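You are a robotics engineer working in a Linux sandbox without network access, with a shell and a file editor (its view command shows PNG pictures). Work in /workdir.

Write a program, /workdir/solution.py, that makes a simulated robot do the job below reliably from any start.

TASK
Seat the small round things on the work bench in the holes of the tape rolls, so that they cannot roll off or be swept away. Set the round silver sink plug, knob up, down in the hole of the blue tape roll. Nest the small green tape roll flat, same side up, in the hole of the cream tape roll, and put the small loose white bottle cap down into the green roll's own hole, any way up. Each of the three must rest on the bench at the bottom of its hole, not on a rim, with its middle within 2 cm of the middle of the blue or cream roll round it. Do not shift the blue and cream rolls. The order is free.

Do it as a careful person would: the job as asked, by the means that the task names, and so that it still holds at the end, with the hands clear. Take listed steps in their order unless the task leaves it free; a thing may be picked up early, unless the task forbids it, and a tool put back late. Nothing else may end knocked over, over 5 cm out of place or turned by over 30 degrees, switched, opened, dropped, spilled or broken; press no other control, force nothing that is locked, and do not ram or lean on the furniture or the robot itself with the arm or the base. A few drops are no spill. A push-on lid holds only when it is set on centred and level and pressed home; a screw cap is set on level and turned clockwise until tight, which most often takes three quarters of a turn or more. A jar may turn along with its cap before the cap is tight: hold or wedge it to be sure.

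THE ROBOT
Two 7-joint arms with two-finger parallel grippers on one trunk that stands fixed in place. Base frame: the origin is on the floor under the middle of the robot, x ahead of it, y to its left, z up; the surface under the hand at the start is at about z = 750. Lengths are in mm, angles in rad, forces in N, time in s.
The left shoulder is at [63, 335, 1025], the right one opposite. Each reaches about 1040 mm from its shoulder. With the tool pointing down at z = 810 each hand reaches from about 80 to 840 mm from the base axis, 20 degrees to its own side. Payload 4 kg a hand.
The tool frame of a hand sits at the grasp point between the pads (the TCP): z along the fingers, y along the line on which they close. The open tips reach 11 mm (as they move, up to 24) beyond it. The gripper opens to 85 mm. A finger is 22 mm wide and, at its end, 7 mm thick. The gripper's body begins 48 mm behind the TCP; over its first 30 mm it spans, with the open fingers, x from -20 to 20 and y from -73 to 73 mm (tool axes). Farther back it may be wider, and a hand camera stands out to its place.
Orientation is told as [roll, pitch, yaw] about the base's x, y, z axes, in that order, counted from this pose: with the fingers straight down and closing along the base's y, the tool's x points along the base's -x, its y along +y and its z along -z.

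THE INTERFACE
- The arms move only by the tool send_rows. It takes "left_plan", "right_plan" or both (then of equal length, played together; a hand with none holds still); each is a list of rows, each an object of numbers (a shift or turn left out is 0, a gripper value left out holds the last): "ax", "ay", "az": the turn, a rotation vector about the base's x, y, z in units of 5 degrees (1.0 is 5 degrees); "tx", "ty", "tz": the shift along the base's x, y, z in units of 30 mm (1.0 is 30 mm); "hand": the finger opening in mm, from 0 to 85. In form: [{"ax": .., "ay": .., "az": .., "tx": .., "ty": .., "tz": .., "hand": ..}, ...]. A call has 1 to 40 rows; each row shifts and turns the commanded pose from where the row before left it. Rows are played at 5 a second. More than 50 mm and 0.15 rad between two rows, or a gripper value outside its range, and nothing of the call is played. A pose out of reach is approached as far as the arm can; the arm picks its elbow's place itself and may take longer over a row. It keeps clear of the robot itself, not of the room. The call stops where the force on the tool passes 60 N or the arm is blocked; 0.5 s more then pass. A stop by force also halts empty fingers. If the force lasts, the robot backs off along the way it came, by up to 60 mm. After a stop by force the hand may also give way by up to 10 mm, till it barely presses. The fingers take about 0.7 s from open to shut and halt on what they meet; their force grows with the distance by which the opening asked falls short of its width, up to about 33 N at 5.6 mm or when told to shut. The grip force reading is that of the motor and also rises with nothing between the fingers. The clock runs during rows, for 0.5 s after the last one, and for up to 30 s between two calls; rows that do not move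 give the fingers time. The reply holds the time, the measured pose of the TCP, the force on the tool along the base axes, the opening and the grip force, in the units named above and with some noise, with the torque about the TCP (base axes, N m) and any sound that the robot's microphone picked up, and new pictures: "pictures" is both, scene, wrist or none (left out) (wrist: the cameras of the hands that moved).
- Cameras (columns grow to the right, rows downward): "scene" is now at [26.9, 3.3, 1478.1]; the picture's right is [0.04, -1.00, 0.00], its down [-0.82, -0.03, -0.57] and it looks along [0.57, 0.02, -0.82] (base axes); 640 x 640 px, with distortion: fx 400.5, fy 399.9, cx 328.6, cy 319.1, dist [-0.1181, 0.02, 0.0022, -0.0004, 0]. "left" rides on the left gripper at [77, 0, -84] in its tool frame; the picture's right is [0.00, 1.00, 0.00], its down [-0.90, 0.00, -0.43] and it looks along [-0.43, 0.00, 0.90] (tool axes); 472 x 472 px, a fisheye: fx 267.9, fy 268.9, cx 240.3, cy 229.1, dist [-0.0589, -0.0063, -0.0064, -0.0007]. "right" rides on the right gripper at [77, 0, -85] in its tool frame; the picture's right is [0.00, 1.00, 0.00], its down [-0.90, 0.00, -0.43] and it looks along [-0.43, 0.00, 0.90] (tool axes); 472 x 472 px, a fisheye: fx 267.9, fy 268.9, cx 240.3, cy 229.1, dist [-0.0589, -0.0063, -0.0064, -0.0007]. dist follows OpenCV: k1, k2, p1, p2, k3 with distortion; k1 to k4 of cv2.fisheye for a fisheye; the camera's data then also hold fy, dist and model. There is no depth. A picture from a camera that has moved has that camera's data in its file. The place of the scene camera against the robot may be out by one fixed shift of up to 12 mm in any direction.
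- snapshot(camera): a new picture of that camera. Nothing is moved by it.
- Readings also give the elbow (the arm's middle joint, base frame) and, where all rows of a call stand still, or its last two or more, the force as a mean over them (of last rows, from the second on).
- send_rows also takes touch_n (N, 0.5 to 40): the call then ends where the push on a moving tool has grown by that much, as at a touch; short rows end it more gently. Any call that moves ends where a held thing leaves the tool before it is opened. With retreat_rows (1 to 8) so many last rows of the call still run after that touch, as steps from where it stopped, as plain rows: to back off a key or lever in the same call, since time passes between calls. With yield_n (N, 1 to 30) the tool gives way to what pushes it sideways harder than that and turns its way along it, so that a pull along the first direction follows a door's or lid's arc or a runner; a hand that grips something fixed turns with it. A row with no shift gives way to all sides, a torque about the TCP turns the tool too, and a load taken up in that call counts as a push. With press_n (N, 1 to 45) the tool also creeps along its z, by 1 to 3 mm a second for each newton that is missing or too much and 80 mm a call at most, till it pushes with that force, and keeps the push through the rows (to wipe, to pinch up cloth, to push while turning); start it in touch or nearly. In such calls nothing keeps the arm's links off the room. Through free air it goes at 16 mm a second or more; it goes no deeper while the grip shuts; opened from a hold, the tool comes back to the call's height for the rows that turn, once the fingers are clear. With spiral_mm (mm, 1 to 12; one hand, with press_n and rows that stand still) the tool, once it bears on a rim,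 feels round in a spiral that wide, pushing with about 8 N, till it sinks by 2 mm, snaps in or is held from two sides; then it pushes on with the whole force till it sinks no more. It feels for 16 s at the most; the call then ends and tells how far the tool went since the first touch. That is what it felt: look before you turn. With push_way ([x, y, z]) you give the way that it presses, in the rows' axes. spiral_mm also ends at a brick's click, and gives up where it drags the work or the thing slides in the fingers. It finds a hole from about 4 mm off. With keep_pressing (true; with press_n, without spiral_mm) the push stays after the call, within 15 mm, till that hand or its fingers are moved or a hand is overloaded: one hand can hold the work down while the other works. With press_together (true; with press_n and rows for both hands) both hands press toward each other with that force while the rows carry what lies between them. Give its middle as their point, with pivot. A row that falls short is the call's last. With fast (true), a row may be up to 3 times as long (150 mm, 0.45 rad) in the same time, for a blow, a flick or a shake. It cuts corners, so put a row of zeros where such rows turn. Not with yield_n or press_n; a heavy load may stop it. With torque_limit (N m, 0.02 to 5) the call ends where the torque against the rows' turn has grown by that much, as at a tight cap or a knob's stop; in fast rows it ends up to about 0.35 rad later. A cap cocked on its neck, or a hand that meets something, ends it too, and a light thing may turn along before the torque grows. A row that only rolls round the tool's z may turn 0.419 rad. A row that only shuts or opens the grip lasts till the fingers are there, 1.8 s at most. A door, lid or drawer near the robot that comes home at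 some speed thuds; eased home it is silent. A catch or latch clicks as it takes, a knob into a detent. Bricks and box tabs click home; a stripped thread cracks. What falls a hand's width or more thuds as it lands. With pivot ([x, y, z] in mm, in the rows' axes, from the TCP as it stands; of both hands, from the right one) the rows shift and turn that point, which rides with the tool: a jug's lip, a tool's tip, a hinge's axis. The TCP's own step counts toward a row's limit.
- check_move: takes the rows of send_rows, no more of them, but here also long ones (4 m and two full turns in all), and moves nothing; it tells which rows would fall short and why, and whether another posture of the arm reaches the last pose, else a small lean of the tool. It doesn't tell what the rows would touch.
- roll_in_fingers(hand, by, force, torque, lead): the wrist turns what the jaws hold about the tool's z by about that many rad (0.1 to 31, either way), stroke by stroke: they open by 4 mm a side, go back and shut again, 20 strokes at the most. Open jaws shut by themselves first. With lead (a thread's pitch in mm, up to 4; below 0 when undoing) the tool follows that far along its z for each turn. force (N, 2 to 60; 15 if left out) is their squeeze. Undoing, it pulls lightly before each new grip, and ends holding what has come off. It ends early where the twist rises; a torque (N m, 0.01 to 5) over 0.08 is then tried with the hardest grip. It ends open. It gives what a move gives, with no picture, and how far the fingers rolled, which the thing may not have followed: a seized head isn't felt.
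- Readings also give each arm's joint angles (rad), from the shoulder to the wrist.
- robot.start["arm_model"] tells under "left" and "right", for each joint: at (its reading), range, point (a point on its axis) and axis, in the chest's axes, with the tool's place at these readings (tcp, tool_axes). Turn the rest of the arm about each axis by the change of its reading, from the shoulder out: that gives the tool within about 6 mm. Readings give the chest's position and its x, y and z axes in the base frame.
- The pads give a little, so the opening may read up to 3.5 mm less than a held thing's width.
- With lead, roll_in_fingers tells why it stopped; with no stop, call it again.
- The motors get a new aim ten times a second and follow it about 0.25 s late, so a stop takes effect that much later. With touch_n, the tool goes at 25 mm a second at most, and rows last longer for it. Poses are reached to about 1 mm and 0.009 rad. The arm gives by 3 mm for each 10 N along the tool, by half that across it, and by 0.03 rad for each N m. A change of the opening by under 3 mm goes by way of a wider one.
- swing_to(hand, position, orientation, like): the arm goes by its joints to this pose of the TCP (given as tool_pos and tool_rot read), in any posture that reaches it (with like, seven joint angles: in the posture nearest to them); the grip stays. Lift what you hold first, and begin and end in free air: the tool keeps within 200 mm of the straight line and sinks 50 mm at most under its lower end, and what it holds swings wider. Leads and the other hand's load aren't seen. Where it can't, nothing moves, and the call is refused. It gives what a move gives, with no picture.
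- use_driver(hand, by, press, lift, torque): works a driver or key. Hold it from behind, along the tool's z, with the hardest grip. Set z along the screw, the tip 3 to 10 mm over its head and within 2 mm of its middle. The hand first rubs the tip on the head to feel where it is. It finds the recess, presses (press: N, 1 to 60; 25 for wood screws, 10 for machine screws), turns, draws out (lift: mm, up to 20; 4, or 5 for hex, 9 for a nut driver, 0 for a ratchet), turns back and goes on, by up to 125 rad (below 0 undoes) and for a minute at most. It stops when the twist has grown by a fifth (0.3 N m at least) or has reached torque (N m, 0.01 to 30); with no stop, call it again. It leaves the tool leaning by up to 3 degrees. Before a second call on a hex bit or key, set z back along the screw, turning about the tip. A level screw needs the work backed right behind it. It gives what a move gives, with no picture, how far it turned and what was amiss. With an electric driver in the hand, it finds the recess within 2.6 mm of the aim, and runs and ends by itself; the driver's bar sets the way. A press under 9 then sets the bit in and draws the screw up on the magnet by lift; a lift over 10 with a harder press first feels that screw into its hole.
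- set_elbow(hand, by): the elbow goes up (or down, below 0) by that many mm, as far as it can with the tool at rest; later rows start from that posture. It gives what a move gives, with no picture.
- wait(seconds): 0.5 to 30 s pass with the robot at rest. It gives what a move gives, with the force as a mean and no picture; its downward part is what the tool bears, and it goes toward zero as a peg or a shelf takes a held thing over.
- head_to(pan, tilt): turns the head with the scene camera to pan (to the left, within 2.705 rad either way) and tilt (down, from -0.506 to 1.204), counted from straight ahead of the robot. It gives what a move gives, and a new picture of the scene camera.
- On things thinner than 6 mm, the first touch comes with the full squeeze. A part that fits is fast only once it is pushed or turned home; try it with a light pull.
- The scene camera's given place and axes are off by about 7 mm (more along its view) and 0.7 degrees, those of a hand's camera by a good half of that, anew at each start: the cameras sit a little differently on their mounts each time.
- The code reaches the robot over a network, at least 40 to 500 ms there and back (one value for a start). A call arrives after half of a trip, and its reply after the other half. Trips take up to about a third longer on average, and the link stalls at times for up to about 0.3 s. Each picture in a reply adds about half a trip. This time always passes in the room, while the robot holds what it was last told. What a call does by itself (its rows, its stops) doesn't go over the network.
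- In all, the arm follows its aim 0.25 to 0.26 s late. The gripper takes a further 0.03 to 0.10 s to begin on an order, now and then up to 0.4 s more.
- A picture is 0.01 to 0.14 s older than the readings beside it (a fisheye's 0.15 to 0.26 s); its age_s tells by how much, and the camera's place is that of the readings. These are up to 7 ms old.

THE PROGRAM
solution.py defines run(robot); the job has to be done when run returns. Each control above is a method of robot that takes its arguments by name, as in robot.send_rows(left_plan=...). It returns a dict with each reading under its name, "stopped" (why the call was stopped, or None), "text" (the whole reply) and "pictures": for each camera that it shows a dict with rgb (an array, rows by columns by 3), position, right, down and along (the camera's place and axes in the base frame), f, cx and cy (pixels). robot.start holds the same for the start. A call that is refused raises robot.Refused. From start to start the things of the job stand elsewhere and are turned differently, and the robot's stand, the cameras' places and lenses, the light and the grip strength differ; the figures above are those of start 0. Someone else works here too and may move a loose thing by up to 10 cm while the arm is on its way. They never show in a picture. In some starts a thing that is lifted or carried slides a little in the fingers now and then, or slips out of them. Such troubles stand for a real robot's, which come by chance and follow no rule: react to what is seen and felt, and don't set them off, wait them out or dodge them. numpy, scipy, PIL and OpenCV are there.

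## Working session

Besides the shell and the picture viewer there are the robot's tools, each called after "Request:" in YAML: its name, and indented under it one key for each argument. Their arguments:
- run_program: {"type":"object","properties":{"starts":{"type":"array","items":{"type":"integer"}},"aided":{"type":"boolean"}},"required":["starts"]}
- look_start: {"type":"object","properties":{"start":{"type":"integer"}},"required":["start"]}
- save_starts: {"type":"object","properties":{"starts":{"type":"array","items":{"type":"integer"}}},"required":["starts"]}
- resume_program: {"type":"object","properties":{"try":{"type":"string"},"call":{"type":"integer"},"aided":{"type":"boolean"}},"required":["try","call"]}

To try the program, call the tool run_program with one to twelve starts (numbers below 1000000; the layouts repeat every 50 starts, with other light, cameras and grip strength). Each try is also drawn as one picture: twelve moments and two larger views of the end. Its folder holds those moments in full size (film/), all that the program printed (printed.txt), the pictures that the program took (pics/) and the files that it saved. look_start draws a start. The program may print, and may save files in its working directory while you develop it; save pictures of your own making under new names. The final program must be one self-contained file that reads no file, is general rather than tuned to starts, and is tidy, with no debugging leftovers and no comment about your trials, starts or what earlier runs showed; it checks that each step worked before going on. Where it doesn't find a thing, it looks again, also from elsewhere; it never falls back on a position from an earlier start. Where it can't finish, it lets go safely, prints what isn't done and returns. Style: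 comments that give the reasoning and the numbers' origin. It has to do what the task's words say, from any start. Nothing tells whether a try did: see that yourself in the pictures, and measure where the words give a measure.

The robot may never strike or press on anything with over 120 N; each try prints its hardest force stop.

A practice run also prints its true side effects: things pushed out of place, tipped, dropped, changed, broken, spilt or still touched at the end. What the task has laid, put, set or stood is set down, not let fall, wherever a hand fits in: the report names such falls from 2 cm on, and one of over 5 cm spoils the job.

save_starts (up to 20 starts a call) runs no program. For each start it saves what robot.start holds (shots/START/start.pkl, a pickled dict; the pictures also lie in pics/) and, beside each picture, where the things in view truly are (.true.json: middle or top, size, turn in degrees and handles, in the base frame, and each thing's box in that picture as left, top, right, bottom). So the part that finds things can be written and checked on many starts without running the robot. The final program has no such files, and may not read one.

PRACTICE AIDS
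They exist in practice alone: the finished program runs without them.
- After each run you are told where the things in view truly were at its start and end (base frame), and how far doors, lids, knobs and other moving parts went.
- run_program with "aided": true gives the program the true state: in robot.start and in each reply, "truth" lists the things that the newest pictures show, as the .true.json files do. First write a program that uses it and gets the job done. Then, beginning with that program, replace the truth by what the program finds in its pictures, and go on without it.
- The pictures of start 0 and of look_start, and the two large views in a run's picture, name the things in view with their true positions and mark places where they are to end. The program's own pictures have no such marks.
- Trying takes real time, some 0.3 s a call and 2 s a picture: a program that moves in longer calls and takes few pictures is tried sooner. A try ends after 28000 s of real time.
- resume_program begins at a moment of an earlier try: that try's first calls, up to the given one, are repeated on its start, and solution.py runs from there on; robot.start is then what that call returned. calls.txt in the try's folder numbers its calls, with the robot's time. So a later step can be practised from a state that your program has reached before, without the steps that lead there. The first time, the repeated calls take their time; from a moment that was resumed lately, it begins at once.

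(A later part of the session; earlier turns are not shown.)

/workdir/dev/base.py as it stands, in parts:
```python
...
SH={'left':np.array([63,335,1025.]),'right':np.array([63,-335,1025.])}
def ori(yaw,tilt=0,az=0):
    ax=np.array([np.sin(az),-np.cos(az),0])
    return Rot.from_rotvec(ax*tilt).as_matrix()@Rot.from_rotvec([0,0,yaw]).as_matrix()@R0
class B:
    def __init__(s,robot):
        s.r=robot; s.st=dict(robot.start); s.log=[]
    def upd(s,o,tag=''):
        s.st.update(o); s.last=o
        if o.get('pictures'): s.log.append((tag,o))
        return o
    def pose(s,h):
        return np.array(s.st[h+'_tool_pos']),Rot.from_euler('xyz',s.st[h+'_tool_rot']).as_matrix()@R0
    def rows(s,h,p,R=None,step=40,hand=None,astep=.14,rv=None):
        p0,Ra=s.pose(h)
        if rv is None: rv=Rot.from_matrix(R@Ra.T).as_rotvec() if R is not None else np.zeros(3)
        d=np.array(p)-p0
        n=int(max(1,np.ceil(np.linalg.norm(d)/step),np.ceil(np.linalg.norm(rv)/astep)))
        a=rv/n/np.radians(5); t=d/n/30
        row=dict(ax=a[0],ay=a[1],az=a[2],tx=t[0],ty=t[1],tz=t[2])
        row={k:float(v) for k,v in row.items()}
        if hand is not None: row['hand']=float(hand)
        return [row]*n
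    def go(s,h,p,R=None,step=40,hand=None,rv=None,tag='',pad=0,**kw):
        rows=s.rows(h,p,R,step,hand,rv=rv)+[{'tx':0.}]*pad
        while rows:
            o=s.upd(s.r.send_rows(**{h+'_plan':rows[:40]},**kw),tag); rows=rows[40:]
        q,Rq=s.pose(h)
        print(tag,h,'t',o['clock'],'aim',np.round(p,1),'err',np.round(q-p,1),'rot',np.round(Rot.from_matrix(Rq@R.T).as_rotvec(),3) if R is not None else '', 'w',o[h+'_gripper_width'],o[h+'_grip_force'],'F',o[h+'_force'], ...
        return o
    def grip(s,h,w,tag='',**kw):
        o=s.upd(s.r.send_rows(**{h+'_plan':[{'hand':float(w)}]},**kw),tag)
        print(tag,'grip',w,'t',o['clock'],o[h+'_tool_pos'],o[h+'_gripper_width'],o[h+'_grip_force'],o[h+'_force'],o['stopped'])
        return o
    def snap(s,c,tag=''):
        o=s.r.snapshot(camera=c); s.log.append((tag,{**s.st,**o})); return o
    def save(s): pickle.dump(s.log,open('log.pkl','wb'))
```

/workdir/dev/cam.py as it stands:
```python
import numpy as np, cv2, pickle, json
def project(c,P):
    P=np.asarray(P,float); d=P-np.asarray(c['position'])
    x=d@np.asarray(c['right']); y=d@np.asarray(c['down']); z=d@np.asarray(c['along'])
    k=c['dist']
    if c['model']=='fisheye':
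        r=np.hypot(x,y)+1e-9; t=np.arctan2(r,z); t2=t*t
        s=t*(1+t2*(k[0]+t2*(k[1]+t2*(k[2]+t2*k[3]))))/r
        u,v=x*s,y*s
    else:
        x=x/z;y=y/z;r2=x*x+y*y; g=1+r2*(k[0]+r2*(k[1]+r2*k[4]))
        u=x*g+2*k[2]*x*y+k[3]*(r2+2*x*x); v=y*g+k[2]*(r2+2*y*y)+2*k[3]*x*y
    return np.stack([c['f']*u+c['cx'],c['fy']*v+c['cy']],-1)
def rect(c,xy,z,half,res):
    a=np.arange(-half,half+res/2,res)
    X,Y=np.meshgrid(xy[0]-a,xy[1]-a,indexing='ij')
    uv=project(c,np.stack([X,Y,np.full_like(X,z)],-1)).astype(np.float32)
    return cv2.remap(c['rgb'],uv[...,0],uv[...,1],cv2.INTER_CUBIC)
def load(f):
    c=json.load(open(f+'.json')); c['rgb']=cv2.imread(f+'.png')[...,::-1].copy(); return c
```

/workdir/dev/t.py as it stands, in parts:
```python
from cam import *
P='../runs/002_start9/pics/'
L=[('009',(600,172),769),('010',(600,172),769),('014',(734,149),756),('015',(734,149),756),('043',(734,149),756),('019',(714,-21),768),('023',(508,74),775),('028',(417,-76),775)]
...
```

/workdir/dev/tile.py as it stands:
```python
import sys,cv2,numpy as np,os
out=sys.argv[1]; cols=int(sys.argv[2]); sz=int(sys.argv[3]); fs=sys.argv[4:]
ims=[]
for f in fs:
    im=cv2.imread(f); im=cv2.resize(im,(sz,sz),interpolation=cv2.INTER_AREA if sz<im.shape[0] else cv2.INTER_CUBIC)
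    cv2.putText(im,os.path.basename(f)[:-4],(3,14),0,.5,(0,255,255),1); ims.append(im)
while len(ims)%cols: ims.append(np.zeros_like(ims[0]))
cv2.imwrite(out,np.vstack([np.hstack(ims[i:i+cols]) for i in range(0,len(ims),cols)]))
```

View /workdir/dev/a.png

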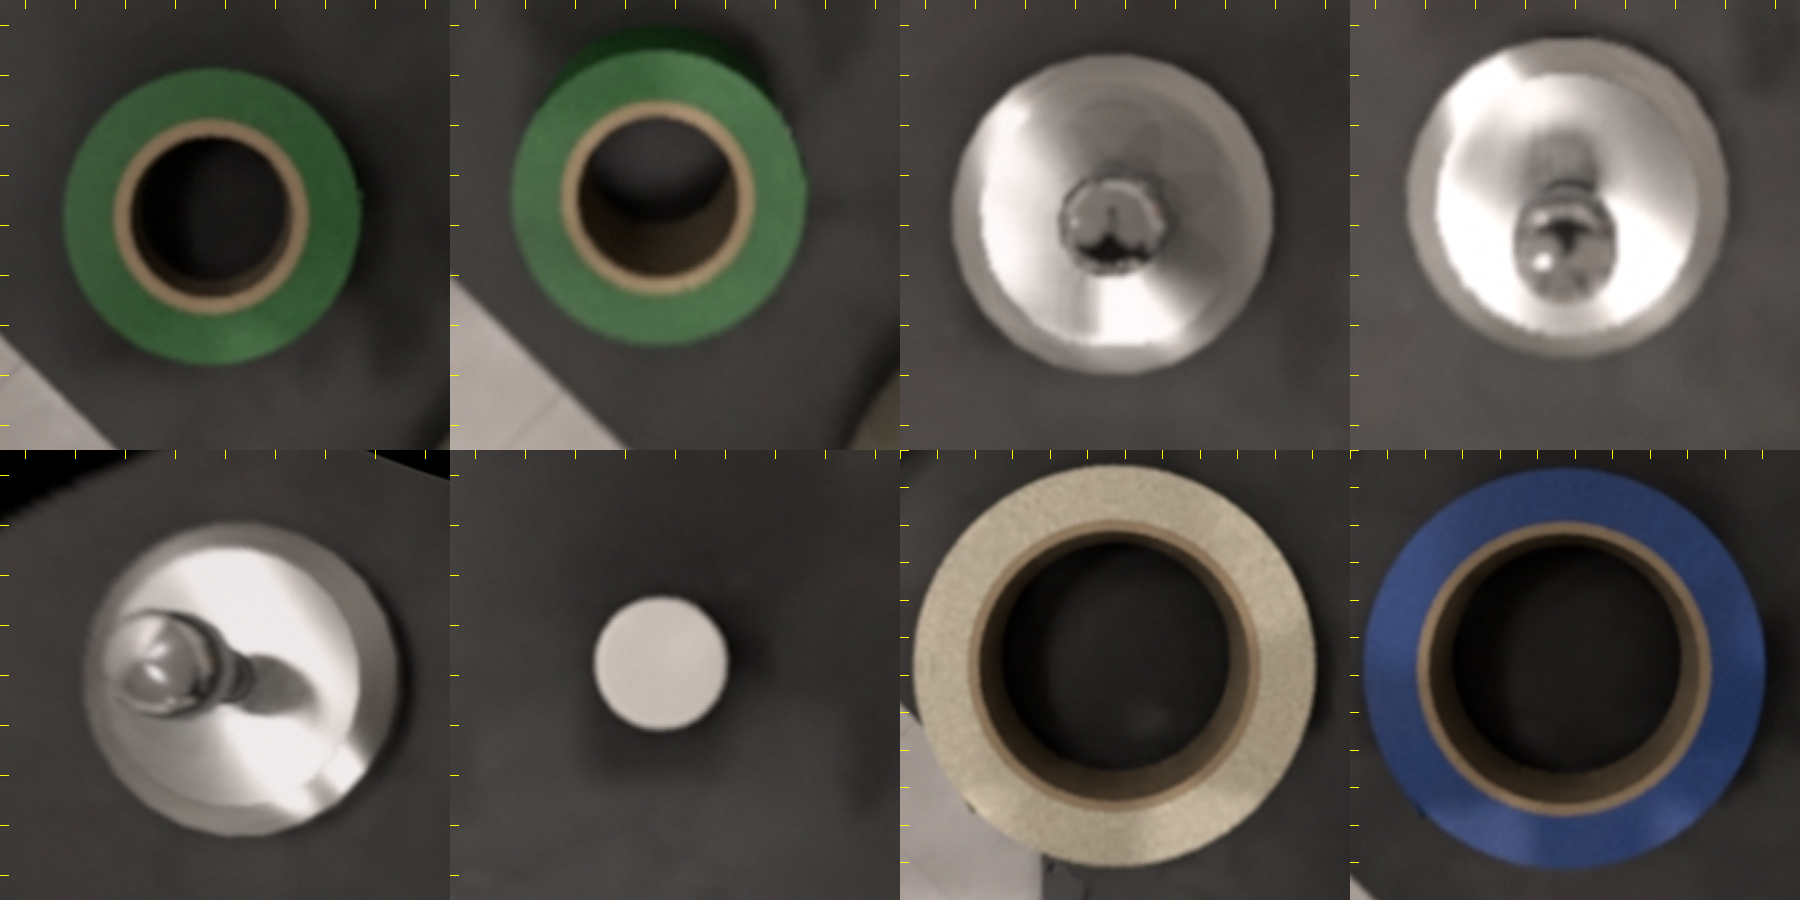

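```bash
cd /workdir/dev; cat > ba.py <<'E'
from cam import *
import sys
from scipy.optimize import least_squares
from scipy.spatial.transform import Rotation as Rot
def unproject(c,uv,df=0,dc=(0,0)):
    x=(uv[:,0]-c['cx']-dc[0])/c['f']/(1+df); y=(uv[:,1]-c['cy']-dc[1])/c['fy']/(1+df); rd=np.hypot(x,y)+1e-9
    k=c['dist']; t=rd.copy()
    for _ in range(12):
        t2=t*t; t=rd/(1+t2*(k[0]+t2*(k[1]+t2*(k[2]+t2*k[3]))))
    return np.stack([np.sin(t)*x/rd,np.sin(t)*y/rd,np.cos(t)],1)
def corr(c,e):
    A=np.array([c['right'],c['down'],c['along']]).T
    B=A@Rot.from_rotvec(e[3:6]).as_matrix()
    return {**c,'position':np.array(c['position'])+A@e[:3],'right':B[:,0],'down':B[:,1],'along':B[:,2]}
def edges(c,xy,r,z,pol,w,n=72):
    g=c['rgb'].astype(np.float32).max(2)
    a=np.arange(n)*2*np.pi/n; s=np.arange(-w-1,w+1.01,.2)
    d=np.stack([np.cos(a),np.sin(a)],1)
    P=np.zeros((n,len(s),3)); P[...,:2]=np.array(xy)+d[:,None]*(r+s)[None,:,None]; P[...,2]=z
    uv=project(c,P).astype(np.float32)
    pr=cv2.remap(g,uv[...,0],uv[...,1],cv2.INTER_CUBIC)
    pr=cv2.GaussianBlur(pr,(0,1),sigmaX=2.5,sigmaY=.01) if 0 else cv2.sepFilter2D(pr,-1,cv2.getGaussianKernel(11,2),np.ones(1))
    gr=np.gradient(pr,axis=1)*pol
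    i=gr[:,5:-5].argmax(1)+5; k=np.arange(n)
    y0,y1,y2=gr[k,i-1],gr[k,i],gr[k,i+1]
    ok=(y1>=y0)&(y1>=y2)&(y1>1.2)
    off=.5*(y0-y2)/np.minimum(y0-2*y1+y2,-1e-6)
    Q=np.zeros((n,3)); Q[:,:2]=np.array(xy)+d*(r+s[i]+off*.2)[:,None]; Q[:,2]=z
    return project(c,Q)[ok]
if __name__=='__main__':
    P='../runs/002_start9/pics/'
    T={'plug':(734,149),'green':(600,172),'cap':(714,-21),'blue':(417,-76),'cream':(508,74)}
    C={'plug':[(34,753,-1)],'green':[(31,769,-1),(16.5,769,1)],'cap':[(14,768,-1)],'blue':[(56,775,-1),(38,775,1)],'cream':[(56,775,-1),(38,775,1)]}
    V={'green':['008','009','010','013','014','022','034'],'plug':['013','014','015','018','043'],'cap':['018','019'],'cream':['022','023','024','034'],'blue':['027','028','029','022']}
    names=list(T); cl=[(n,j) for n in names for j in range(len(C[n]))]
    x=np.zeros(9+10+len(cl)+1)
    for it,w in enumerate([6,3,1.5,1.5]):
        obs=[]
        for n in names:
            for v in V[n]:
                c=load(P+v+'_left')
                for j,(r,z,pol) in enumerate(C[n]):
                    i=names.index(n); k=cl.index((n,j))
                    uv=edges(corr(c,x),np.array(T[n])+x[9+2*i:11+2*i],r+x[19+k],z+(x[-1] if n=='plug' else 0),pol,w)
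                    obs.append((c,n,i,k,r,z,uv,v))
        def res(x,split=False):
            out=[]
            for c,n,i,k,r,z,uv,v in obs:
                cc=corr(c,x); d=unproject(c,uv,x[6],x[7:9])@np.array([cc['right'],cc['down'],cc['along']])
                p=cc['position']+d*((z+(x[-1] if n=='plug' else 0)-cc['position'][2])/d[:,2])[:,None]
                out.append(np.linalg.norm(p[:,:2]-T[n]-x[9+2*i:11+2*i],axis=1)-r-x[19+k])
            if split: return out
            return np.concatenate(out+[x[:3]/50,x[3:6]*10,x[6:9]*float(sys.argv[1])])
        x=least_squares(res,x,loss='soft_l1',f_scale=.2).x
        print(np.round(x[:9],4),np.round(x[9:19],1),np.round(x[19:],2))
    for o,r in zip(obs,res(x,True)): print(o[1],o[7],o[4],len(r),np.round(np.median(r),2),np.round(np.median(abs(r)),2),end=' | ')
E
python3 ba.py 100; echo; python3 ba.py 0.01
```

```text
[ 3.52618e+01  2.17787e+01  4.07150e+00 -2.60000e-03 -6.60000e-03
  4.20000e-03 -2.40000e-03  3.00000e-04  1.00000e-04] [-20.2 -32.  -20.  -31.6 -19.9 -31.1 -20.6 -31.4 -19.8 -31.5] [-0.39  0.19  0.31 -0.08  0.14 -0.35  0.25 -0.3   1.67]
[ 3.60809e+01  1.79733e+01  2.06120e+00 -2.50000e-03 -6.00000e-03
  4.40000e-03 -2.50000e-03  3.00000e-04  0.00000e+00] [-16.  -32.7 -15.7 -32.5 -15.6 -32.1 -16.3 -32.3 -15.5 -32.5] [-0.24  0.23  0.3  -0.07  0.19 -0.35  0.32 -0.28  1.59]
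[ 3.57154e+01  1.80121e+01  2.10660e+00 -2.50000e-03 -6.00000e-03
  4.40000e-03 -2.50000e-03  3.00000e-04  0.00000e+00] [-16.  -32.3 -15.7 -32.1 -15.7 -31.7 -16.4 -32.  -15.5 -32.1] [-0.24  0.22  0.29 -0.08  0.2  -0.35  0.31 -0.28  1.56]
[ 3.63720e+01  1.79027e+01  2.06660e+00 -2.50000e-03 -6.00000e-03
  4.40000e-03 -2.60000e-03  3.00000e-04  0.00000e+00] [-15.9 -33.  -15.6 -32.8 -15.6 -32.4 -16.2 -32.6 -15.4 -32.8] [-0.24  0.23  0.29 -0.07  0.19 -0.35  0.31 -0.28  1.56]
plug 013 34 72 -0.11 0.24 | plug 014 34 72 0.02 0.08 | plug 015 34 72 -0.04 0.49 | plug 018 34 72 0.03 0.25 | plug 043 34 72 0.0 0.14 | green 008 31 72 -0.01 0.16 | green 008 16.5 72 0.01 0.1 | green 009 31 72 -0.15 0.27 | green 009 16.5 72 0.16 0.38 | green 010 31 72 -0.22 0.61 | green 010 16.5 72 0.15 0.69 | green 013 31 72 0.07 0.23 | green 013 16.5 72 -0.25 0.26 | green 014 31 72 0.09 0.18 | green 014 16.5 72 0.09 0.19 | green 022 31 72 -0.02 0.31 | green 022 16.5 72 -0.14 0.31 | green 034 31 72 0.03 0.21 | green 034 16.5 72 0.04 0.24 | cap 018 14 72 0.12 0.2 | cap 019 14 72 -0.16 0.18 | blue 027 56 72 -0.03 0.09 | blue 027 38 72 -0.03 0.19 | blue 028 56 72 -0.01 0.16 | blue 028 38 72 0.19 0.19 | blue 029 56 66 -0.11 0.45 | blue 029 38 72 0.06 0.31 | blue 022 56 72 0.2 0.33 | blue 022 38 71 -0.32 0.32 | cream 022 56 72 -0.09 0.12 | cream 022 38 72 -0.19 0.19 | cream 023 56 72 -0.24 0.24 | cream 023 38 72 0.03 0.15 | cream 024 56 65 0.09 0.25 | cream 024 38 72 0.17 0.17 | cream 034 56 72 0.31 0.31 | cream 034 38 72 0.01 0.18 | 
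[ 2.85013e+01  2.01716e+01  3.00260e+00 -1.05000e-02  8.30000e-03
  5.40000e-03 -3.00000e-04  3.57930e+00  1.93810e+00] [-18.5 -25.5 -18.3 -25.  -18.3 -24.6 -19.  -24.9 -18.1 -24.9] [-0.4   0.19  0.29 -0.08  0.11 -0.36  0.23 -0.31  1.87]
[ 2.94275e+01  2.75772e+01  6.41070e+00 -8.40000e-03  8.20000e-03
  5.80000e-03 -2.00000e-04  3.06530e+00  1.14560e+00] [-26.9 -26.4 -26.6 -26.1 -26.6 -25.8 -27.3 -26.  -26.4 -26.1] [-0.31  0.18  0.27 -0.08  0.16 -0.33  0.23 -0.3   1.46]
[ 2.67386e+01  2.12458e+01  3.68320e+00 -1.05000e-02  1.91000e-02
  7.00000e-03 -1.80000e-03  5.40770e+00  1.52490e+00] [-20.  -23.9 -19.5 -23.2 -19.7 -23.5 -20.3 -23.3 -19.5 -23.5] [-0.29  0.13  0.27 -0.12  0.17 -0.41  0.21 -0.32  1.29]
[ 5.13751e+01  9.89990e+00 -2.06570e+00 -3.46000e-02  4.56000e-02
  6.00000e-03  1.10000e-03  9.94410e+00  6.88040e+00] [ -6.2 -46.1  -7.6 -48.7  -7.7 -49.4  -7.2 -45.7  -6.6 -46.6] [-0.92  0.07  0.11 -0.16  0.17 -0.06  0.34 -0.2   2.97]
plug 013 34 25 0.18 0.84 | plug 014 34 23 0.27 1.06 | plug 015 34 28 -0.22 0.5 | plug 018 34 20 -0.58 0.91 | plug 043 34 20 0.56 0.99 | green 008 31 14 0.1 0.33 | green 008 16.5 14 -0.12 0.27 | green 009 31 20 -0.13 0.24 | green 009 16.5 29 -0.06 0.43 | green 010 31 26 -0.0 0.13 | green 010 16.5 31 0.34 0.37 | green 013 31 13 0.1 0.22 | green 013 16.5 14 -0.1 0.38 | green 014 31 18 0.05 0.22 | green 014 16.5 18 -0.09 0.35 | green 022 31 10 -0.27 0.29 | green 022 16.5 10 -0.08 0.14 | green 034 31 15 0.06 0.25 | green 034 16.5 20 -0.22 0.42 | cap 018 14 15 -0.0 0.12 | cap 019 14 25 -0.03 0.07 | blue 027 56 15 -0.09 0.78 | blue 027 38 40 -0.12 0.49 | blue 028 56 22 -0.07 0.88 | blue 028 38 42 0.12 0.96 | blue 029 56 27 -0.11 0.78 | blue 029 38 29 0.08 0.82 | blue 022 56 16 0.22 0.56 | blue 022 38 19 0.17 0.66 | cream 022 56 15 -0.09 0.64 |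 cream 022 38 49 -0.22 0.43 | cream 023 56 21 -0.02 0.73 | cream 023 38 41 0.23 0.57 | cream 024 56 21 0.04 0.68 | cream 024 38 39 0.13 0.48 | cream 034 56 16 0.23 0.69 | cream 034 38 19 -0.17 0.43 | 
```

```bash
cd /workdir; python3 - <<'E'
s=open('dev/base.py').read()
s=s.replace("s.r=robot; s.st=dict(robot.start); s.log=[]","s.r=robot; s.st=dict(robot.start); s.log=[]; s.cmd={h:s.pose(h) for h in SH}")
s=s.replace("        p0,Ra=s.pose(h)\n        if rv","        p0,Ra=s.cmd[h]\n        if rv")
s=s.replace("        q,Rq=s.pose(h)\n","        q,Rq=s.pose(h)\n        s.cmd[h]=(q,Rq) if o['stopped'] else (np.array(p,float),R if R is not None else (Rot.from_rotvec(rv).as_matrix() if rv is not None else np.eye(3))@s.cmd[h][1])\n")
open('dev/base.py','w').write(s)
E
cat > dev/e2.py <<'E'
def run(robot):
    b=B(robot); h='left'; pi=np.pi
    o=b.go('right',[330,-450,1100],ori(0),tag='park')
    b.go('left',[525,345,1040],rv=np.array([0,0,-np.pi]),tag='flip')
    T={'plug':(734,149),'green':(600,172),'cap':(714,-21),'blue':(417,-76),'cream':(508,74)}
    def look(n,yaw,z,back=60):
        x,y=T[n]
        b.go(h,[x-back*np.cos(yaw),y-back*np.sin(yaw),z],ori(pi+yaw),tag=n,pad=3,pictures='wrist')
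    look('cream',0,900); look('cream',1.2,840); look('cream',0,830); look('cream',-1.2,840); look('cream',-2.2,830,20)
    look('green',-1.2,830); look('green',0,820); look('green',0,810,0)
    # plug profile
    b.go(h,[640,110,830],ori(pi))
    b.go(h,[590,110,790],ori(pi+.4,-.35,.4),tag='plugside',pad=3,pictures='wrist')
    b.go(h,[680,149,830],ori(pi))
    b.go(h,[700,149,810],ori(pi,.8,0),tag='plugtilt',pad=3,pictures='wrist')
    b.go(h,[600,172,830],ori(pi),hand=0,tag='over green',pad=3)
    for d in [(0,0,0),(1,0,0),(2,0,0),(2,1,0),(2,1.5,0),(1.5,1.5,0),(0,0,0),(0,0,-5),(0,0,-10)]:
        b.go(h,np.array([600,172,830])+d,ori(pi),tag='small')
    b.go(h,[600,172,800],ori(pi),tag='down',pad=2,pictures='wrist')
    b.go(h,[600,172,778],ori(pi),tag='in',step=5,touch_n=3,pad=2,pictures='wrist')
    for w in [8,12,16,22,30]:
        b.grip(h,w,tag='open'); b.snap(h,'open%d'%w)
    b.go(h,[600,172,820],ori(pi),tag='lift',step=10,pad=2,pictures='wrist')
    print(b.upd(robot.wait(seconds=1))['left_force'])
    b.go(h,[508,74,820],ori(pi),tag='carry',step=20,pad=2,pictures='both')
    b.go(h,[508,74,774],ori(pi),tag='set',step=5,touch_n=3,pad=2,pictures='wrist')
    b.grip(h,0,tag='close',pictures='wrist')
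    b.go(h,[508,74,830],ori(pi),tag='up',step=10,pad=2,pictures='wrist')
    # plug
    b.go(h,[734,149,830],ori(pi),hand=45)
    b.go(h,[734,149,786],ori(pi),step=8,touch_n=3,tag='plugdown',pad=2,pictures='wrist')
    b.grip(h,0,tag='plug',pictures='wrist')
    b.go(h,[734,149,830],ori(pi),step=10,tag='pluglift',pad=2,pictures='wrist')
    print(b.upd(robot.wait(seconds=1))['left_force'])
    b.go(h,[690,149,850],ori(pi,-.0,0),step=10,tag='pluglift',pad=2,pictures='both')
    b.go(h,[417,-76,830],ori(pi),step=25,tag='carry',pad=2,pictures='wrist')
    b.go(h,[417,-76,780],ori(pi),step=5,touch_n=3,tag='set',pad=2,pictures='wrist')
    b.grip(h,32,tag='plug',pictures='wrist')
    b.go(h,[417,-76,840],ori(pi),step=15,tag='up',pad=2,pictures='wrist')
    b.save()
E
cat dev/base.py dev/e2.py > solution.py
```

```text
(no output)
```

Request:
run_program:
  starts: [9]
  aided: true

```text
start 9: the program ran to its end; ended at 91 s after 52 calls; force stops 0; side effects: none; picture: runs/003_start9/film.png
truly, at the start (base frame, mm): plug middle [734.0, 149.0, 763.0], turned 98.0 degrees; work bench top [992.0, 32.0, 750.0], turned -135.0 degrees; insulating tape middle [600.0, 172.0, 759.0], turned 8.0 degrees; yellow oil bottle cap middle [714.0, -21.0, 759.0], turned -135.0 degrees; masking tape middle [417.0, -76.0, 762.0], turned -135.0 degrees; masking tape middle [508.0, 74.0, 762.0], turned -135.0 degrees; orange applicator sponge middle [827.0, -179.0, 762.0]; yellow polishing cloth middle [801.0, -259.0, 754.0]; grey buffing cloth middle [682.0, -404.0, 759.0]; paper cup middle [875.0, -135.0, 778.0], turned -135.0 degrees; yellow glue pack middle [770.0, -476.0, 881.0], turned -133.0 degrees
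truly, at the end (base frame, mm): plug middle [417.0, -77.0, 763.0], turned 98.0 degrees; insulating tape middle [509.0, 74.0, 759.0], turned 7.0 degrees; yellow oil bottle cap middle [714.0, -21.0, 759.0], turned -135.0 degrees; masking tape middle [417.0, -76.0, 762.0], turned -135.0 degrees; masking tape middle [508.0, 74.0, 762.0], turned -135.0 degrees; matt black helmet middle [313.0, -705.0, 764.0], turned -45.0 degrees; grey buffing cloth middle [682.0, -404.0, 759.0]; orange applicator sponge middle [827.0, -179.0, 762.0]; yellow polishing cloth middle [801.0, -259.0, 754.0]
truly, parts that move: grey helmet visor turns from 0 (shut) to 75 (open) degrees: -0 at the start, -0 to -0 on the way, -0 at the end; white helmet visor turns from 0 (shut) to 75 (open) degrees: -0 at the start, -0 to -0 on the way, -0 at the end; black and yellow helmet visor turns from 0 (shut) to 75 (open) degrees: -0 at the start, -0 to -0 on the way, -0 at the end
79.3] 32.5 0.1 [0.1, 0.0, 0.8] None
lift left t 59.9 aim [600 172 820] err [-0.2 -0.2  0.7] rot [ 0.     0.    -0.001] w 32.0 0.0 F [-0.7, -0.6, 0.7] q [0.251, 0.819, -0.058, 1.374, 0.052, 0.951, -0.321] None
[0.3, -0.4, -0.3]
carry left t 63.8 aim [508  74 820] err [ 0.3 -0.5  0.7] rot [ 0.     0.    -0.001] w 32.0 0.1 F [1.5, 0.2, 0.6] q [0.489, 0.733, -0.049, 1.56, 0.044, 0.85, -0.553] None
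set left t 66.7 aim [508  74 774] err [ 1.1 -0.3  4.8] rot [ 0.     0.    -0.001] w 32.3 0.1 F [-0.7, 0.2, -0.2] q [0.49, 0.803, -0.042, 1.585, 0.045, 0.754, -0.553] stopped in row 11 (left hand): the force on the tool changed by as much as was asked; the commanded pose now lies on the row's line, as far along as the tool got
close grip 0 t 68.1 [509.1, 73.6, 778.4] 0.0 18.2 [-0.4, -0.2, 0.2] None
up left t 70.3 aim [508  74 830] err [-0.4  0.4  0.4] rot [ 0.     0.    -0.001] w 0.0 18.3 F [-0.6, 0.4, -0.1] q [0.487, 0.716, -0.047, 1.559, 0.04, 0.869, -0.548] None
 left t 72.3 aim [734 149 830] err [ 3.3 -0.5 -1.5] rot [-0.002 -0.002 -0.004] w 45.3 0.0 F [0.3, -0.2, -0.6] q [0.253, 1.185, -0.031, 0.532, 0.03, 1.422, -0.265] None
plugdown left t 75.1 aim [734 149 786] err [ 1.  -0.6 -0.4] rot [-0.    -0.003 -0.004] w 45.3 0.1 F [-0.3, -0.5, 1.0] q [0.253, 1.21, -0.031, 0.614, 0.03, 1.314, -0.269] None
plug grip 0 t 76.3 [735.2, 148.4, 785.9] 20.8 21.9 [0.0, 0.3, -0.3] None
pluglift left t 78.2 aim [734 149 830] err [-0.6  0.1 -0.3] rot [-0.    -0.003 -0.004] w 20.8 21.8 F [-0.6, 0.5, -0.6] q [0.253, 1.164, -0.031, 0.574, 0.03, 1.4, -0.267] None
[-0.5, -0.6, -0.2]
pluglift left t 81.8 aim [690 149 850] err [ 0.2 -0.9 -0.3] rot [-0.    -0.003 -0.004] w 20.8 22.2 F [0.4, -0.1, -0.3] q [0.265, 1.002, -0.037, 0.867, 0.033, 1.269, -0.291] None
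carry left t 85.9 aim [417 -76 830] err [-0.1 -0.9 -0.1] rot [-0.    -0.003 -0.004] w 20.8 21.6 F [-0.1, 0.3, -0.1] q [0.836, 0.761, -0.023, 1.459, 0.021, 0.918, -0.862] None
set left t 88.6 aim [417 -76 780] err [ 0.5 -1.1  5.9] rot [-0.002 -0.003 -0.004] w 20.8 21.7 F [0.2, 0.5, 0.4] q [0.838, 0.831, -0.019, 1.489, 0.023, 0.82, -0.862] stopped in row 11 (left hand): the force on the tool changed by as much as was asked; the commanded pose now lies on the row's line, as far along as the tool got
plug grip 32 t 89.6 [417.6, -77.1, 785.9] 32.3 0.0 [0.0, 0.6, 0.6] None
up left t 91.4 aim [417 -76 840] err [ 0.1 -0.3 -0.6] rot [-0.002 -0.003 -0.004] w 32.3 0.0 F [-0.7, 0.1, -1.3] q [0.836, 0.747, -0.019, 1.454, 0.019, 0.937, -0.86] None
```

```bash
cd /workdir; cut -c1-135 runs/003_start9/printed.txt | head -36; P=runs/003_start9/pics; ls $P/*.png | xargs -n1 basename | tr '\n' ' '; python3 dev/tile.py dev/a.png 5 380 $(ls $P/*_left.png | tail -n +10)
```

```text
park right t 4.1 aim [ 330 -450 1100] err [ 0.1 -1.  -0.2] rot [0. 0. 0.] w 85.0 0.0 F [-0.3, -0.4, 0.6] q [-1.707, 0.468, -1.854, 1.69
flip left t 9.2 aim [ 525  345 1040] err [0.1 0.6 0.6] rot  w 85.2 0.0 F [0.4, 0.2, -0.2] q [-0.003, 0.384, 0.049, 1.395, -0.017, 1.365
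cream left t 12.0 aim [448.  74. 900.] err [-0.6  1.2  0.5] rot [0.002 0.002 0.   ] w 85.2 0.1 F [-0.4, -0.2, -0.1] q [0.546, 0.517, -0
cream left t 15.0 aim [486.3  18.1 840. ] err [ 0.7 -0.6  0.1] rot [ 0.     0.003 -0.004] w 85.2 0.1 F [0.1, -0.5, 0.1] q [0.78, 0.731,
cream left t 18.0 aim [448.  74. 830.] err [ 0.7 -0.3  0.5] rot [ 0.002 -0.004 -0.002] w 85.2 0.0 F [0.2, 0.0, 0.2] q [0.541, 0.628, -0
cream left t 21.0 aim [486.3 129.9 840. ] err [ 0.5 -0.4  1. ] rot [ 0.001 -0.002 -0.003] w 85.2 0.0 F [0.0, -0.7, -0.9] q [0.182, 0.66
cream left t 23.8 aim [519.8  90.2 830. ] err [0.8 0.7 0.7] rot [-0.001 -0.002 -0.001] w 85.2 0.2 F [-0.1, 0.8, -0.8] q [0.115, 0.822, 
green left t 26.6 aim [578.3 227.9 830. ] err [ 0.6 -0.2 -0.2] rot [-0.001  0.002 -0.003] w 85.2 0.1 F [-0.2, 0.1, -0.5] q [-0.033, 0.7
green left t 29.6 aim [540. 172. 820.] err [-0.3 -0.1  1.1] rot [-0.     0.003  0.002] w 85.2 0.0 F [0.3, 0.1, -0.7] q [0.279, 0.714, -
green left t 31.2 aim [600. 172. 810.] err [-0.2 -0.2 -0.2] rot [ 0.     0.003 -0.   ] w 85.2 0.0 F [-0.8, 0.5, -1.0] q [0.253, 0.836, 
 left t 32.2 aim [640 110 830] err [ 0.5 -0.2  0.4] rot [0.003 0.005 0.002] w 85.2 0.1 F [0.5, -0.1, -1.0] q [0.342, 0.935, -0.044, 1.0
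plugside left t 34.2 aim [590 110 790] err [0.2 0.1 1.1] rot [ 0.    -0.001 -0.002] w 85.2 0.1 F [-0.1, 0.3, -0.1] q [0.253, 1.084, -0.
 left t 35.8 aim [680 149 830] err [0.5 0.5 1.3] rot [-0.003  0.004  0.002] w 85.2 0.0 F [0.6, 0.2, 0.1] q [0.265, 0.998, -0.038, 0.939
plugtilt left t 38.5 aim [700 149 810] err [-0.4  0.1  2. ] rot [-0.001  0.003 -0.005] w 85.2 0.0 F [-0.5, -0.4, 0.4] q [0.768, 0.895, 
over green left t 40.9 aim [600 172 830] err [ 0.3 -0.6  2. ] rot [ 0.    -0.003  0.   ] w 0.0 16.8 F [0.2, 0.0, 0.1] q [0.25, 0.803, -
small left t 41.7 aim [600 172 830] err [ 0.4 -0.5  2.1] rot [ 0.    -0.003  0.   ] w 0.0 17.4 F [-0.1, -0.5, -0.2] q [0.25, 0.803, -0.
small left t 42.5 aim [601 172 830] err [0.6 0.  1.9] rot [ 0.    -0.003  0.   ] w 0.0 17.4 F [0.2, -1.1, -1.0] q [0.25, 0.805, -0.061,
small left t 43.2 aim [602 172 830] err [-0.5 -0.1  1.8] rot [ 0.    -0.003  0.   ] w 0.0 16.5 F [0.9, 0.3, 0.0] q [0.25, 0.805, -0.061
small left t 44.0 aim [602 173 830] err [-0.8  0.2  2. ] rot [ 0.    -0.003  0.   ] w 0.0 17.3 F [0.1, -0.9, -0.3] q [0.248, 0.805, -0.
small left t 44.8 aim [602.  173.5 830. ] err [-0.8 -0.5  1. ] rot [ 0.    -0.003  0.   ] w 0.0 17.6 F [0.4, 0.0, -0.2] q [0.248, 0.805
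small left t 45.5 aim [601.5 173.5 830. ] err [-0.1 -0.6  1.1] rot [ 0.    -0.003  0.   ] w 0.0 17.1 F [0.2, 0.1, 0.4] q [0.248, 0.805,
small left t 46.3 aim [600 172 830] err [-0.4 -0.4  1.4] rot [ 0.    -0.003  0.   ] w 0.0 17.5 F [-0.2, 0.1, 0.1] q [0.251, 0.803, -0.0
small left t 47.1 aim [600 172 825] err [ 0.1 -0.4  1.4] rot [ 0.    -0.001  0.   ] w 0.0 17.7 F [1.0, -0.4, 0.7] q [0.251, 0.81, -0.05
small left t 47.9 aim [600 172 820] err [-0.2 -0.5  1.8] rot [ 0.    -0.001  0.   ] w 0.0 17.1 F [-0.1, -0.3, 0.5] q [0.251, 0.817, -0.
down left t 49.0 aim [600 172 800] err [ 0.4 -1.2  2. ] rot [ 0.002 -0.    -0.001] w 0.0 17.5 F [0.3, 0.1, -0.1] q [0.253, 0.848, -0.05
in left t 51.0 aim [600 172 778] err [-0.3  0.3  0.9] rot [ 0.002  0.002 -0.001] w 0.0 17.1 F [0.0, -0.6, -0.3] q [0.251, 0.881, -0.056
open grip 8 t 52.0 [599.8, 172.2, 779.2] 6.9 0.0 [-0.1, -0.1, 1.2] None
open grip 12 t 53.1 [600.0, 172.4, 779.6] 11.4 0.1 [0.4, -0.2, 0.8] None
open grip 16 t 54.7 [600.1, 172.4, 779.6] 12.7 0.0 [0.7, -0.2, 2.7] None
open grip 22 t 56.3 [599.9, 172.4, 779.4] 23.2 0.0 [1.2, -0.6, 0.2] None
open grip 30 t 57.8 [599.8, 172.5, 779.3] 32.5 0.1 [0.1, 0.0, 0.8] None
lift left t 59.9 aim [600 172 820] err [-0.2 -0.2  0.7] rot [ 0.     0.    -0.001] w 32.0 0.0 F [-0.7, -0.6, 0.7] q [0.251, 0.819, -0.0
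[0.3, -0.4, -0.3]
carry left t 63.8 aim [508  74 820] err [ 0.3 -0.5  0.7] rot [ 0.     0.    -0.001] w 32.0 0.1 F [1.5, 0.2, 0.6] q [0.489, 0.733, -0.04
set left t 66.7 aim [508  74 774] err [ 1.1 -0.3  4.8] rot [ 0.     0.    -0.001] w 32.3 0.1 F [-0.7, 0.2, -0.2] q [0.49, 0.803, -0.042
close grip 0 t 68.1 [509.1, 73.6, 778.4] 0.0 18.2 [-0.4, -0.2, 0.2] None
000_left.png 000_right.png 000_scene.png 004_left.png 005_left.png 007_left.png 008_left.png 010_left.png 011_left.png 013_left.png 014_left.png 017_left.png 019_left.png 032_left.png 033_left.png 036_left.png 038_left.png 040_left.png 043_left.png 045_left.png 046_left.png 049_left.png 049_scene.png 050_left.png 051_left.png 052_left.png 055_left.png 056_left.png 058_left.png 060_left.png 060_scene.png 061_left.png 062_left.png 064_left.png 065_left.png 
```

View /workdir/dev/a.png

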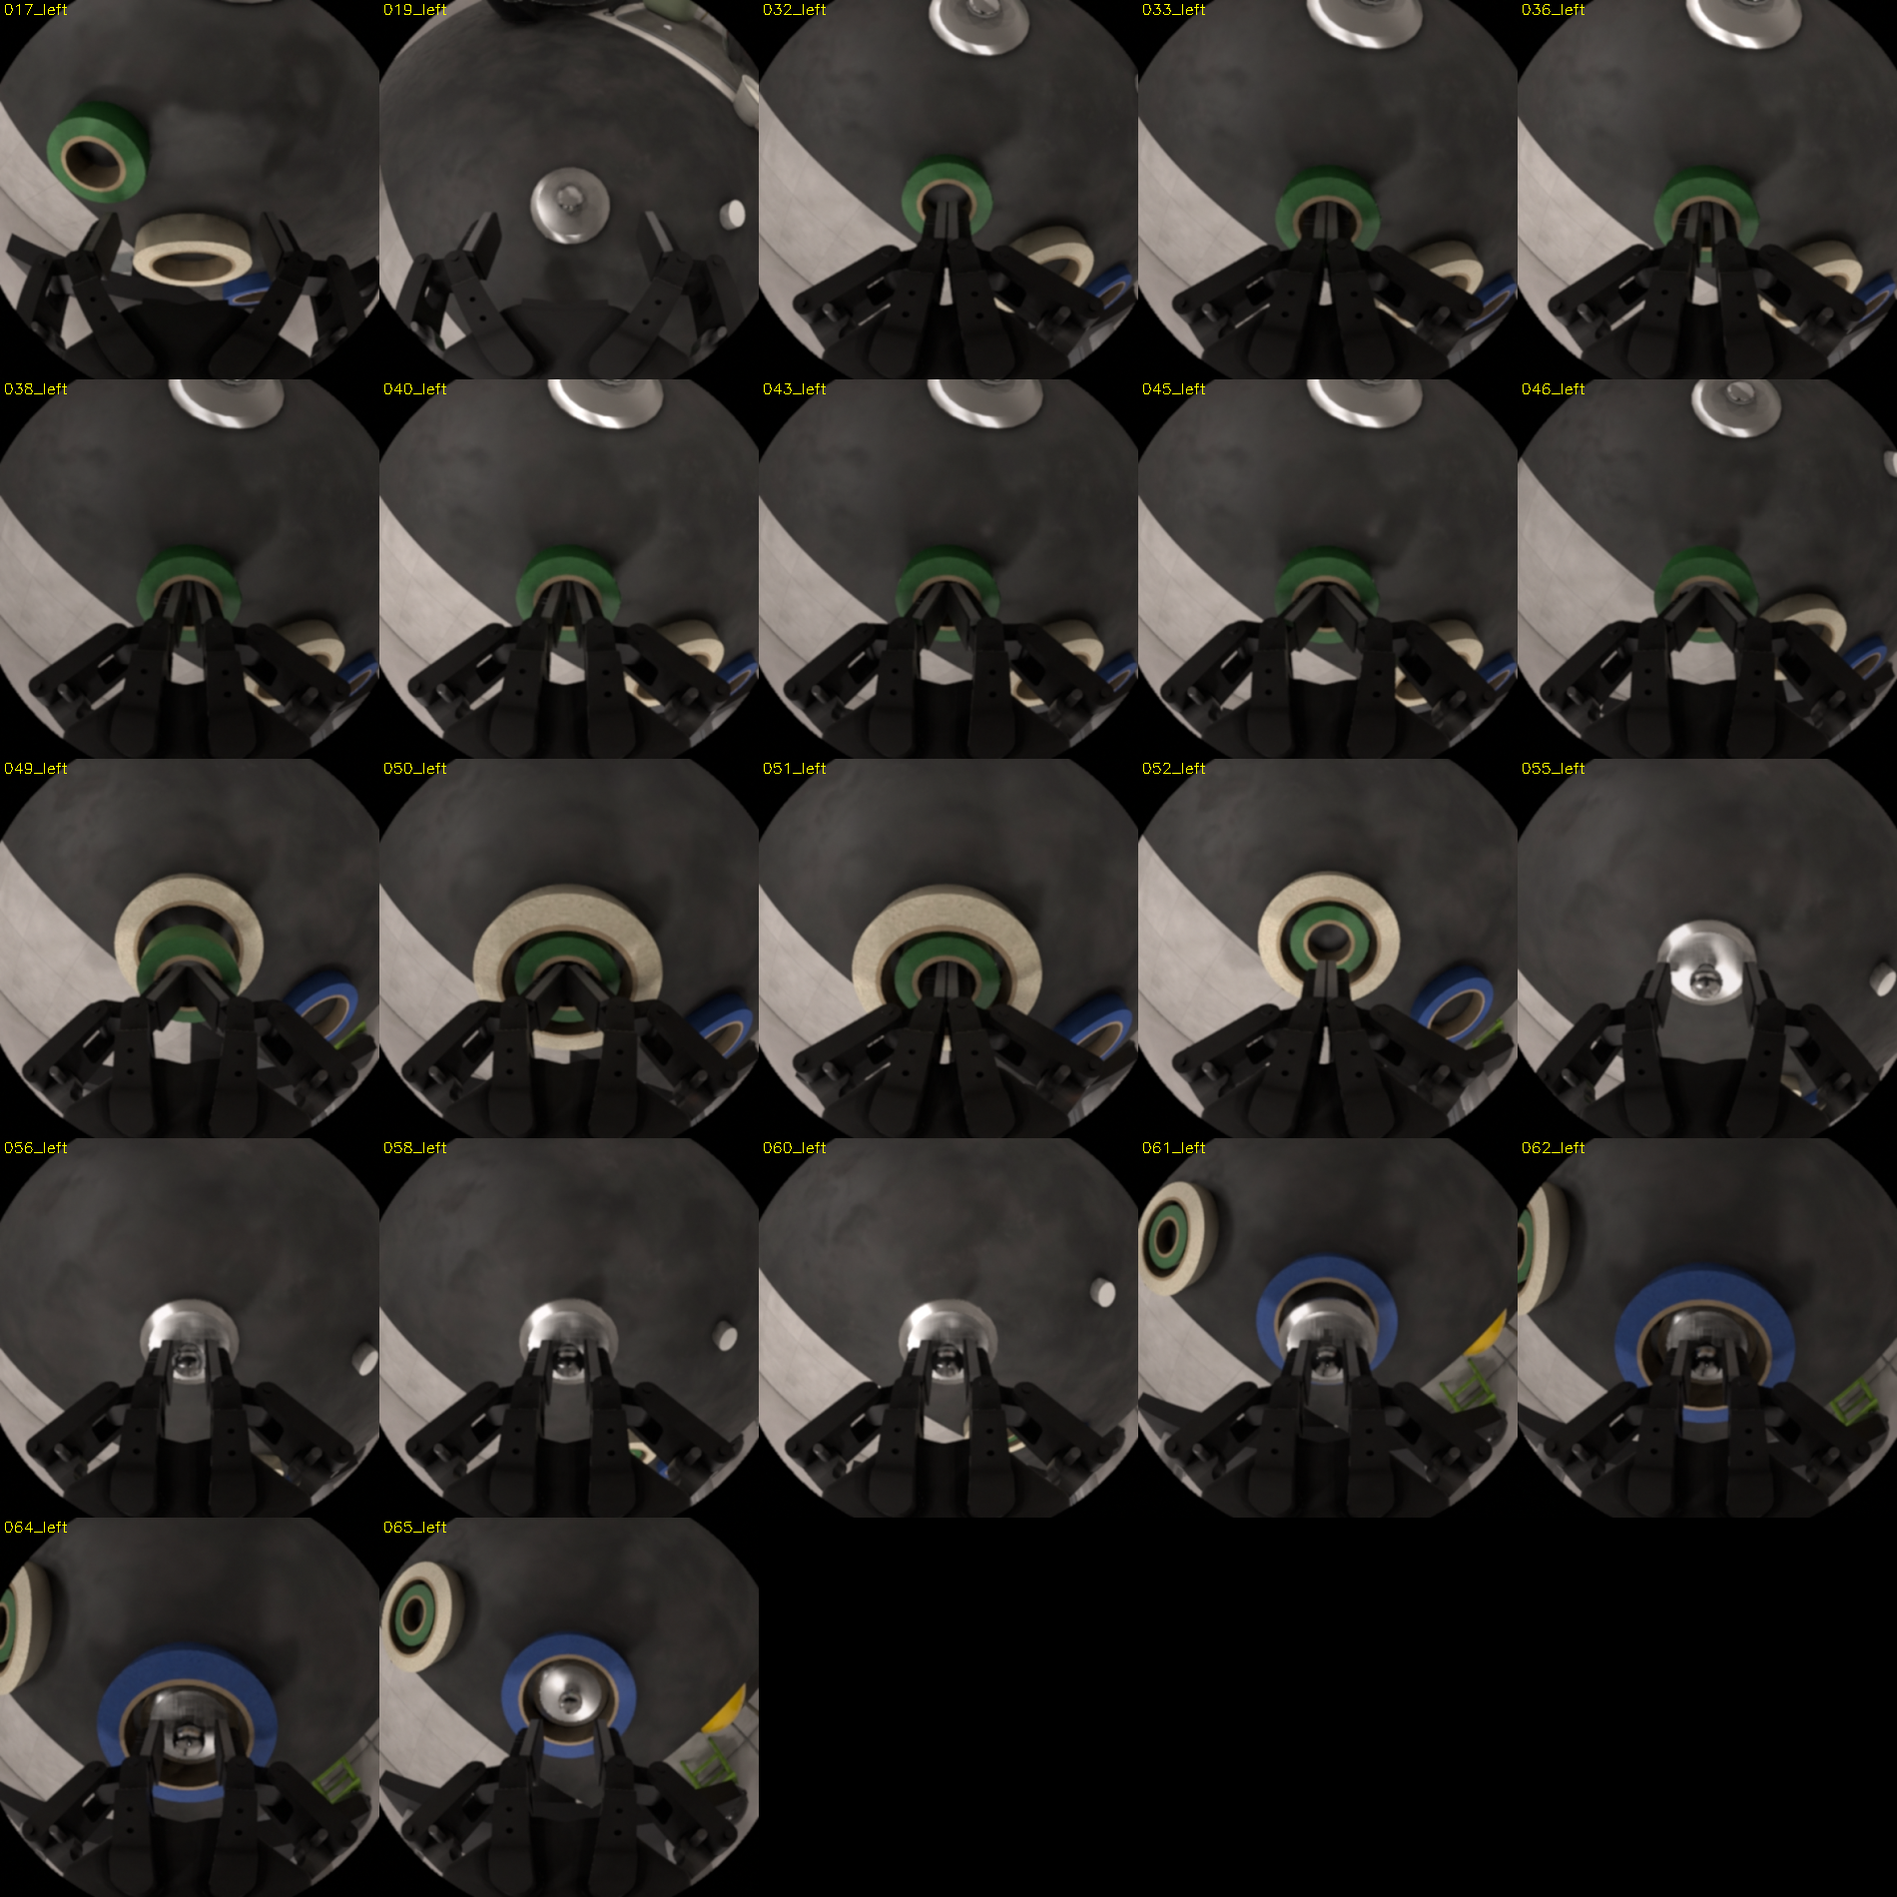

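```bash
cd /workdir/dev; sed -e "s#002_start9#003_start9#" -e "s#    V={.*#    V={'green':['004','011','013','014','017'],'plug':['019','014'],'cap':['019'],'cream':['004','005','007','008','010'],'blue':['004','010']}#" ba.py > ba2.py; python3 ba2.py 100 | tail -4; echo; python3 ba2.py 0.01 | tail -4
python3 - <<'E'
import cv2,numpy as np
def crop(f,x,y,h): 
    im=cv2.imread(f); im=cv2.copyMakeBorder(im,100,100,100,100,cv2.BORDER_CONSTANT); return cv2.resize(im[y+100-h:y+100+h,x+100-h:x+100+h],(480,480),interpolation=cv2.INTER_CUBIC)
a='../runs/002_start9/pics/';b='../runs/003_start9/pics/'
ims=[crop(a+'043_left.png',82,98,70),crop(a+'019_left.png',30,140,50),crop(b+'055_left.png',236,255,80),crop(b+'056_left.png',236,255,80)]
ims2=[crop(b+n+'_left.png',236,270,80) for n in ['033','038','040','043']]
ims2=[np.clip(255*(i/255.)**.55,0,255).astype(np.uint8) for i in ims2]
cv2.imwrite('a.png',np.vstack([np.hstack(ims),np.hstack(ims2)]))
E
```

```text
 -1.1000e-03  1.0000e-04  0.0000e+00] [-0.1 -0.4  0.4 -0.3  0.6 -0.4 -0.6 -0.5  0.5 -0. ] [-0.42  0.19  0.51  0.19  0.6  -0.39  0.33 -0.21  3.23]
[ 3.4459e+00  3.6397e+00 -5.4369e+00 -2.2000e-03 -4.3000e-03  5.7000e-03
 -1.1000e-03  1.0000e-04  0.0000e+00] [-0.1 -0.4  0.4 -0.3  0.6 -0.4 -0.6 -0.5  0.5 -0. ] [-0.41  0.18  0.51  0.2   0.62 -0.39  0.33 -0.21  3.2 ]
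plug 019 34 72 0.01 0.11 | plug 014 34 49 0.02 0.15 | green 004 31 72 0.07 0.13 | green 004 16.5 72 -0.28 0.28 | green 011 31 72 0.01 0.23 | green 011 16.5 72 0.01 0.16 | green 013 31 72 -0.06 0.11 | green 013 16.5 72 0.01 0.11 | green 014 31 72 0.05 0.15 | green 014 16.5 72 0.08 0.11 | green 017 31 68 -0.06 0.09 | green 017 16.5 72 0.07 0.1 | cap 019 14 72 -0.02 0.18 | blue 004 56 72 0.02 0.19 | blue 004 38 72 0.02 0.14 | blue 010 56 17 -0.11 0.16 | blue 010 38 0 nan nan | cream 004 56 72 0.14 0.15 | cream 004 38 72 -0.09 0.11 | cream 005 56 72 0.06 0.1 | cream 005 38 72 0.08 0.09 | cream 007 56 72 -0.09 0.09 | cream 007 38 72 0.01 0.05 | cream 008 56 67 -0.09 0.12 | cream 008 38 72 -0.04 0.1 | cream 010 56 72 -0.01 0.08 | cream 010 38 72 -0.02 0.07 | 
 -0.0000e+00  1.0170e+00  5.0640e-01] [ 0.1 -0.4  0.4 -0.3  0.6 -0.1 -0.6 -0.4  0.5 -0. ] [-0.31  0.18  0.5   0.16  0.51 -0.49  0.31 -0.22  2.61]
[ 3.3195e+00  3.6568e+00 -5.4538e+00 -1.7000e-03 -2.8000e-03  6.1000e-03
 -1.0000e-03  1.9980e-01 -1.1380e-01] [-0.  -0.4  0.4 -0.3  0.5 -0.3 -0.6 -0.4  0.5 -0. ] [-0.36  0.19  0.51  0.19  0.54 -0.49  0.33 -0.21  3.  ]
plug 019 34 72 -0.01 0.11 | plug 014 34 48 0.03 0.14 | green 004 31 67 0.12 0.16 | green 004 16.5 68 -0.22 0.22 | green 011 31 72 0.01 0.24 | green 011 16.5 72 0.02 0.17 | green 013 31 72 -0.06 0.13 | green 013 16.5 72 0.02 0.11 | green 014 31 72 0.01 0.17 | green 014 16.5 72 0.04 0.11 | green 017 31 67 -0.09 0.1 | green 017 16.5 72 0.07 0.1 | cap 019 14 69 -0.03 0.18 | blue 004 56 62 0.01 0.19 | blue 004 38 70 -0.02 0.15 | blue 010 56 17 -0.06 0.12 | blue 010 38 0 nan nan | cream 004 56 72 0.16 0.18 | cream 004 38 72 -0.08 0.11 | cream 005 56 72 0.06 0.11 | cream 005 38 72 0.1 0.1 | cream 007 56 72 -0.09 0.09 | cream 007 38 72 0.02 0.05 | cream 008 56 66 -0.09 0.12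 | cream 008 38 72 -0.04 0.08 | cream 010 56 72 -0.02 0.08 | cream 010 38 72 0.0 0.07 | 
numpy/_core/fromnumeric.py:3860: RuntimeWarning: Mean of empty slice.
  return _methods._mean(a, axis=axis, dtype=dtype,
numpy/_core/_methods.py:144: RuntimeWarning: invalid value encountered in scalar divide
  ret = ret.dtype.type(ret / rcount)
numpy/_core/fromnumeric.py:3860: RuntimeWarning: Mean of empty slice.
  return _methods._mean(a, axis=axis, dtype=dtype,
numpy/_core/_methods.py:144: RuntimeWarning: invalid value encountered in scalar divide
  ret = ret.dtype.type(ret / rcount)
```

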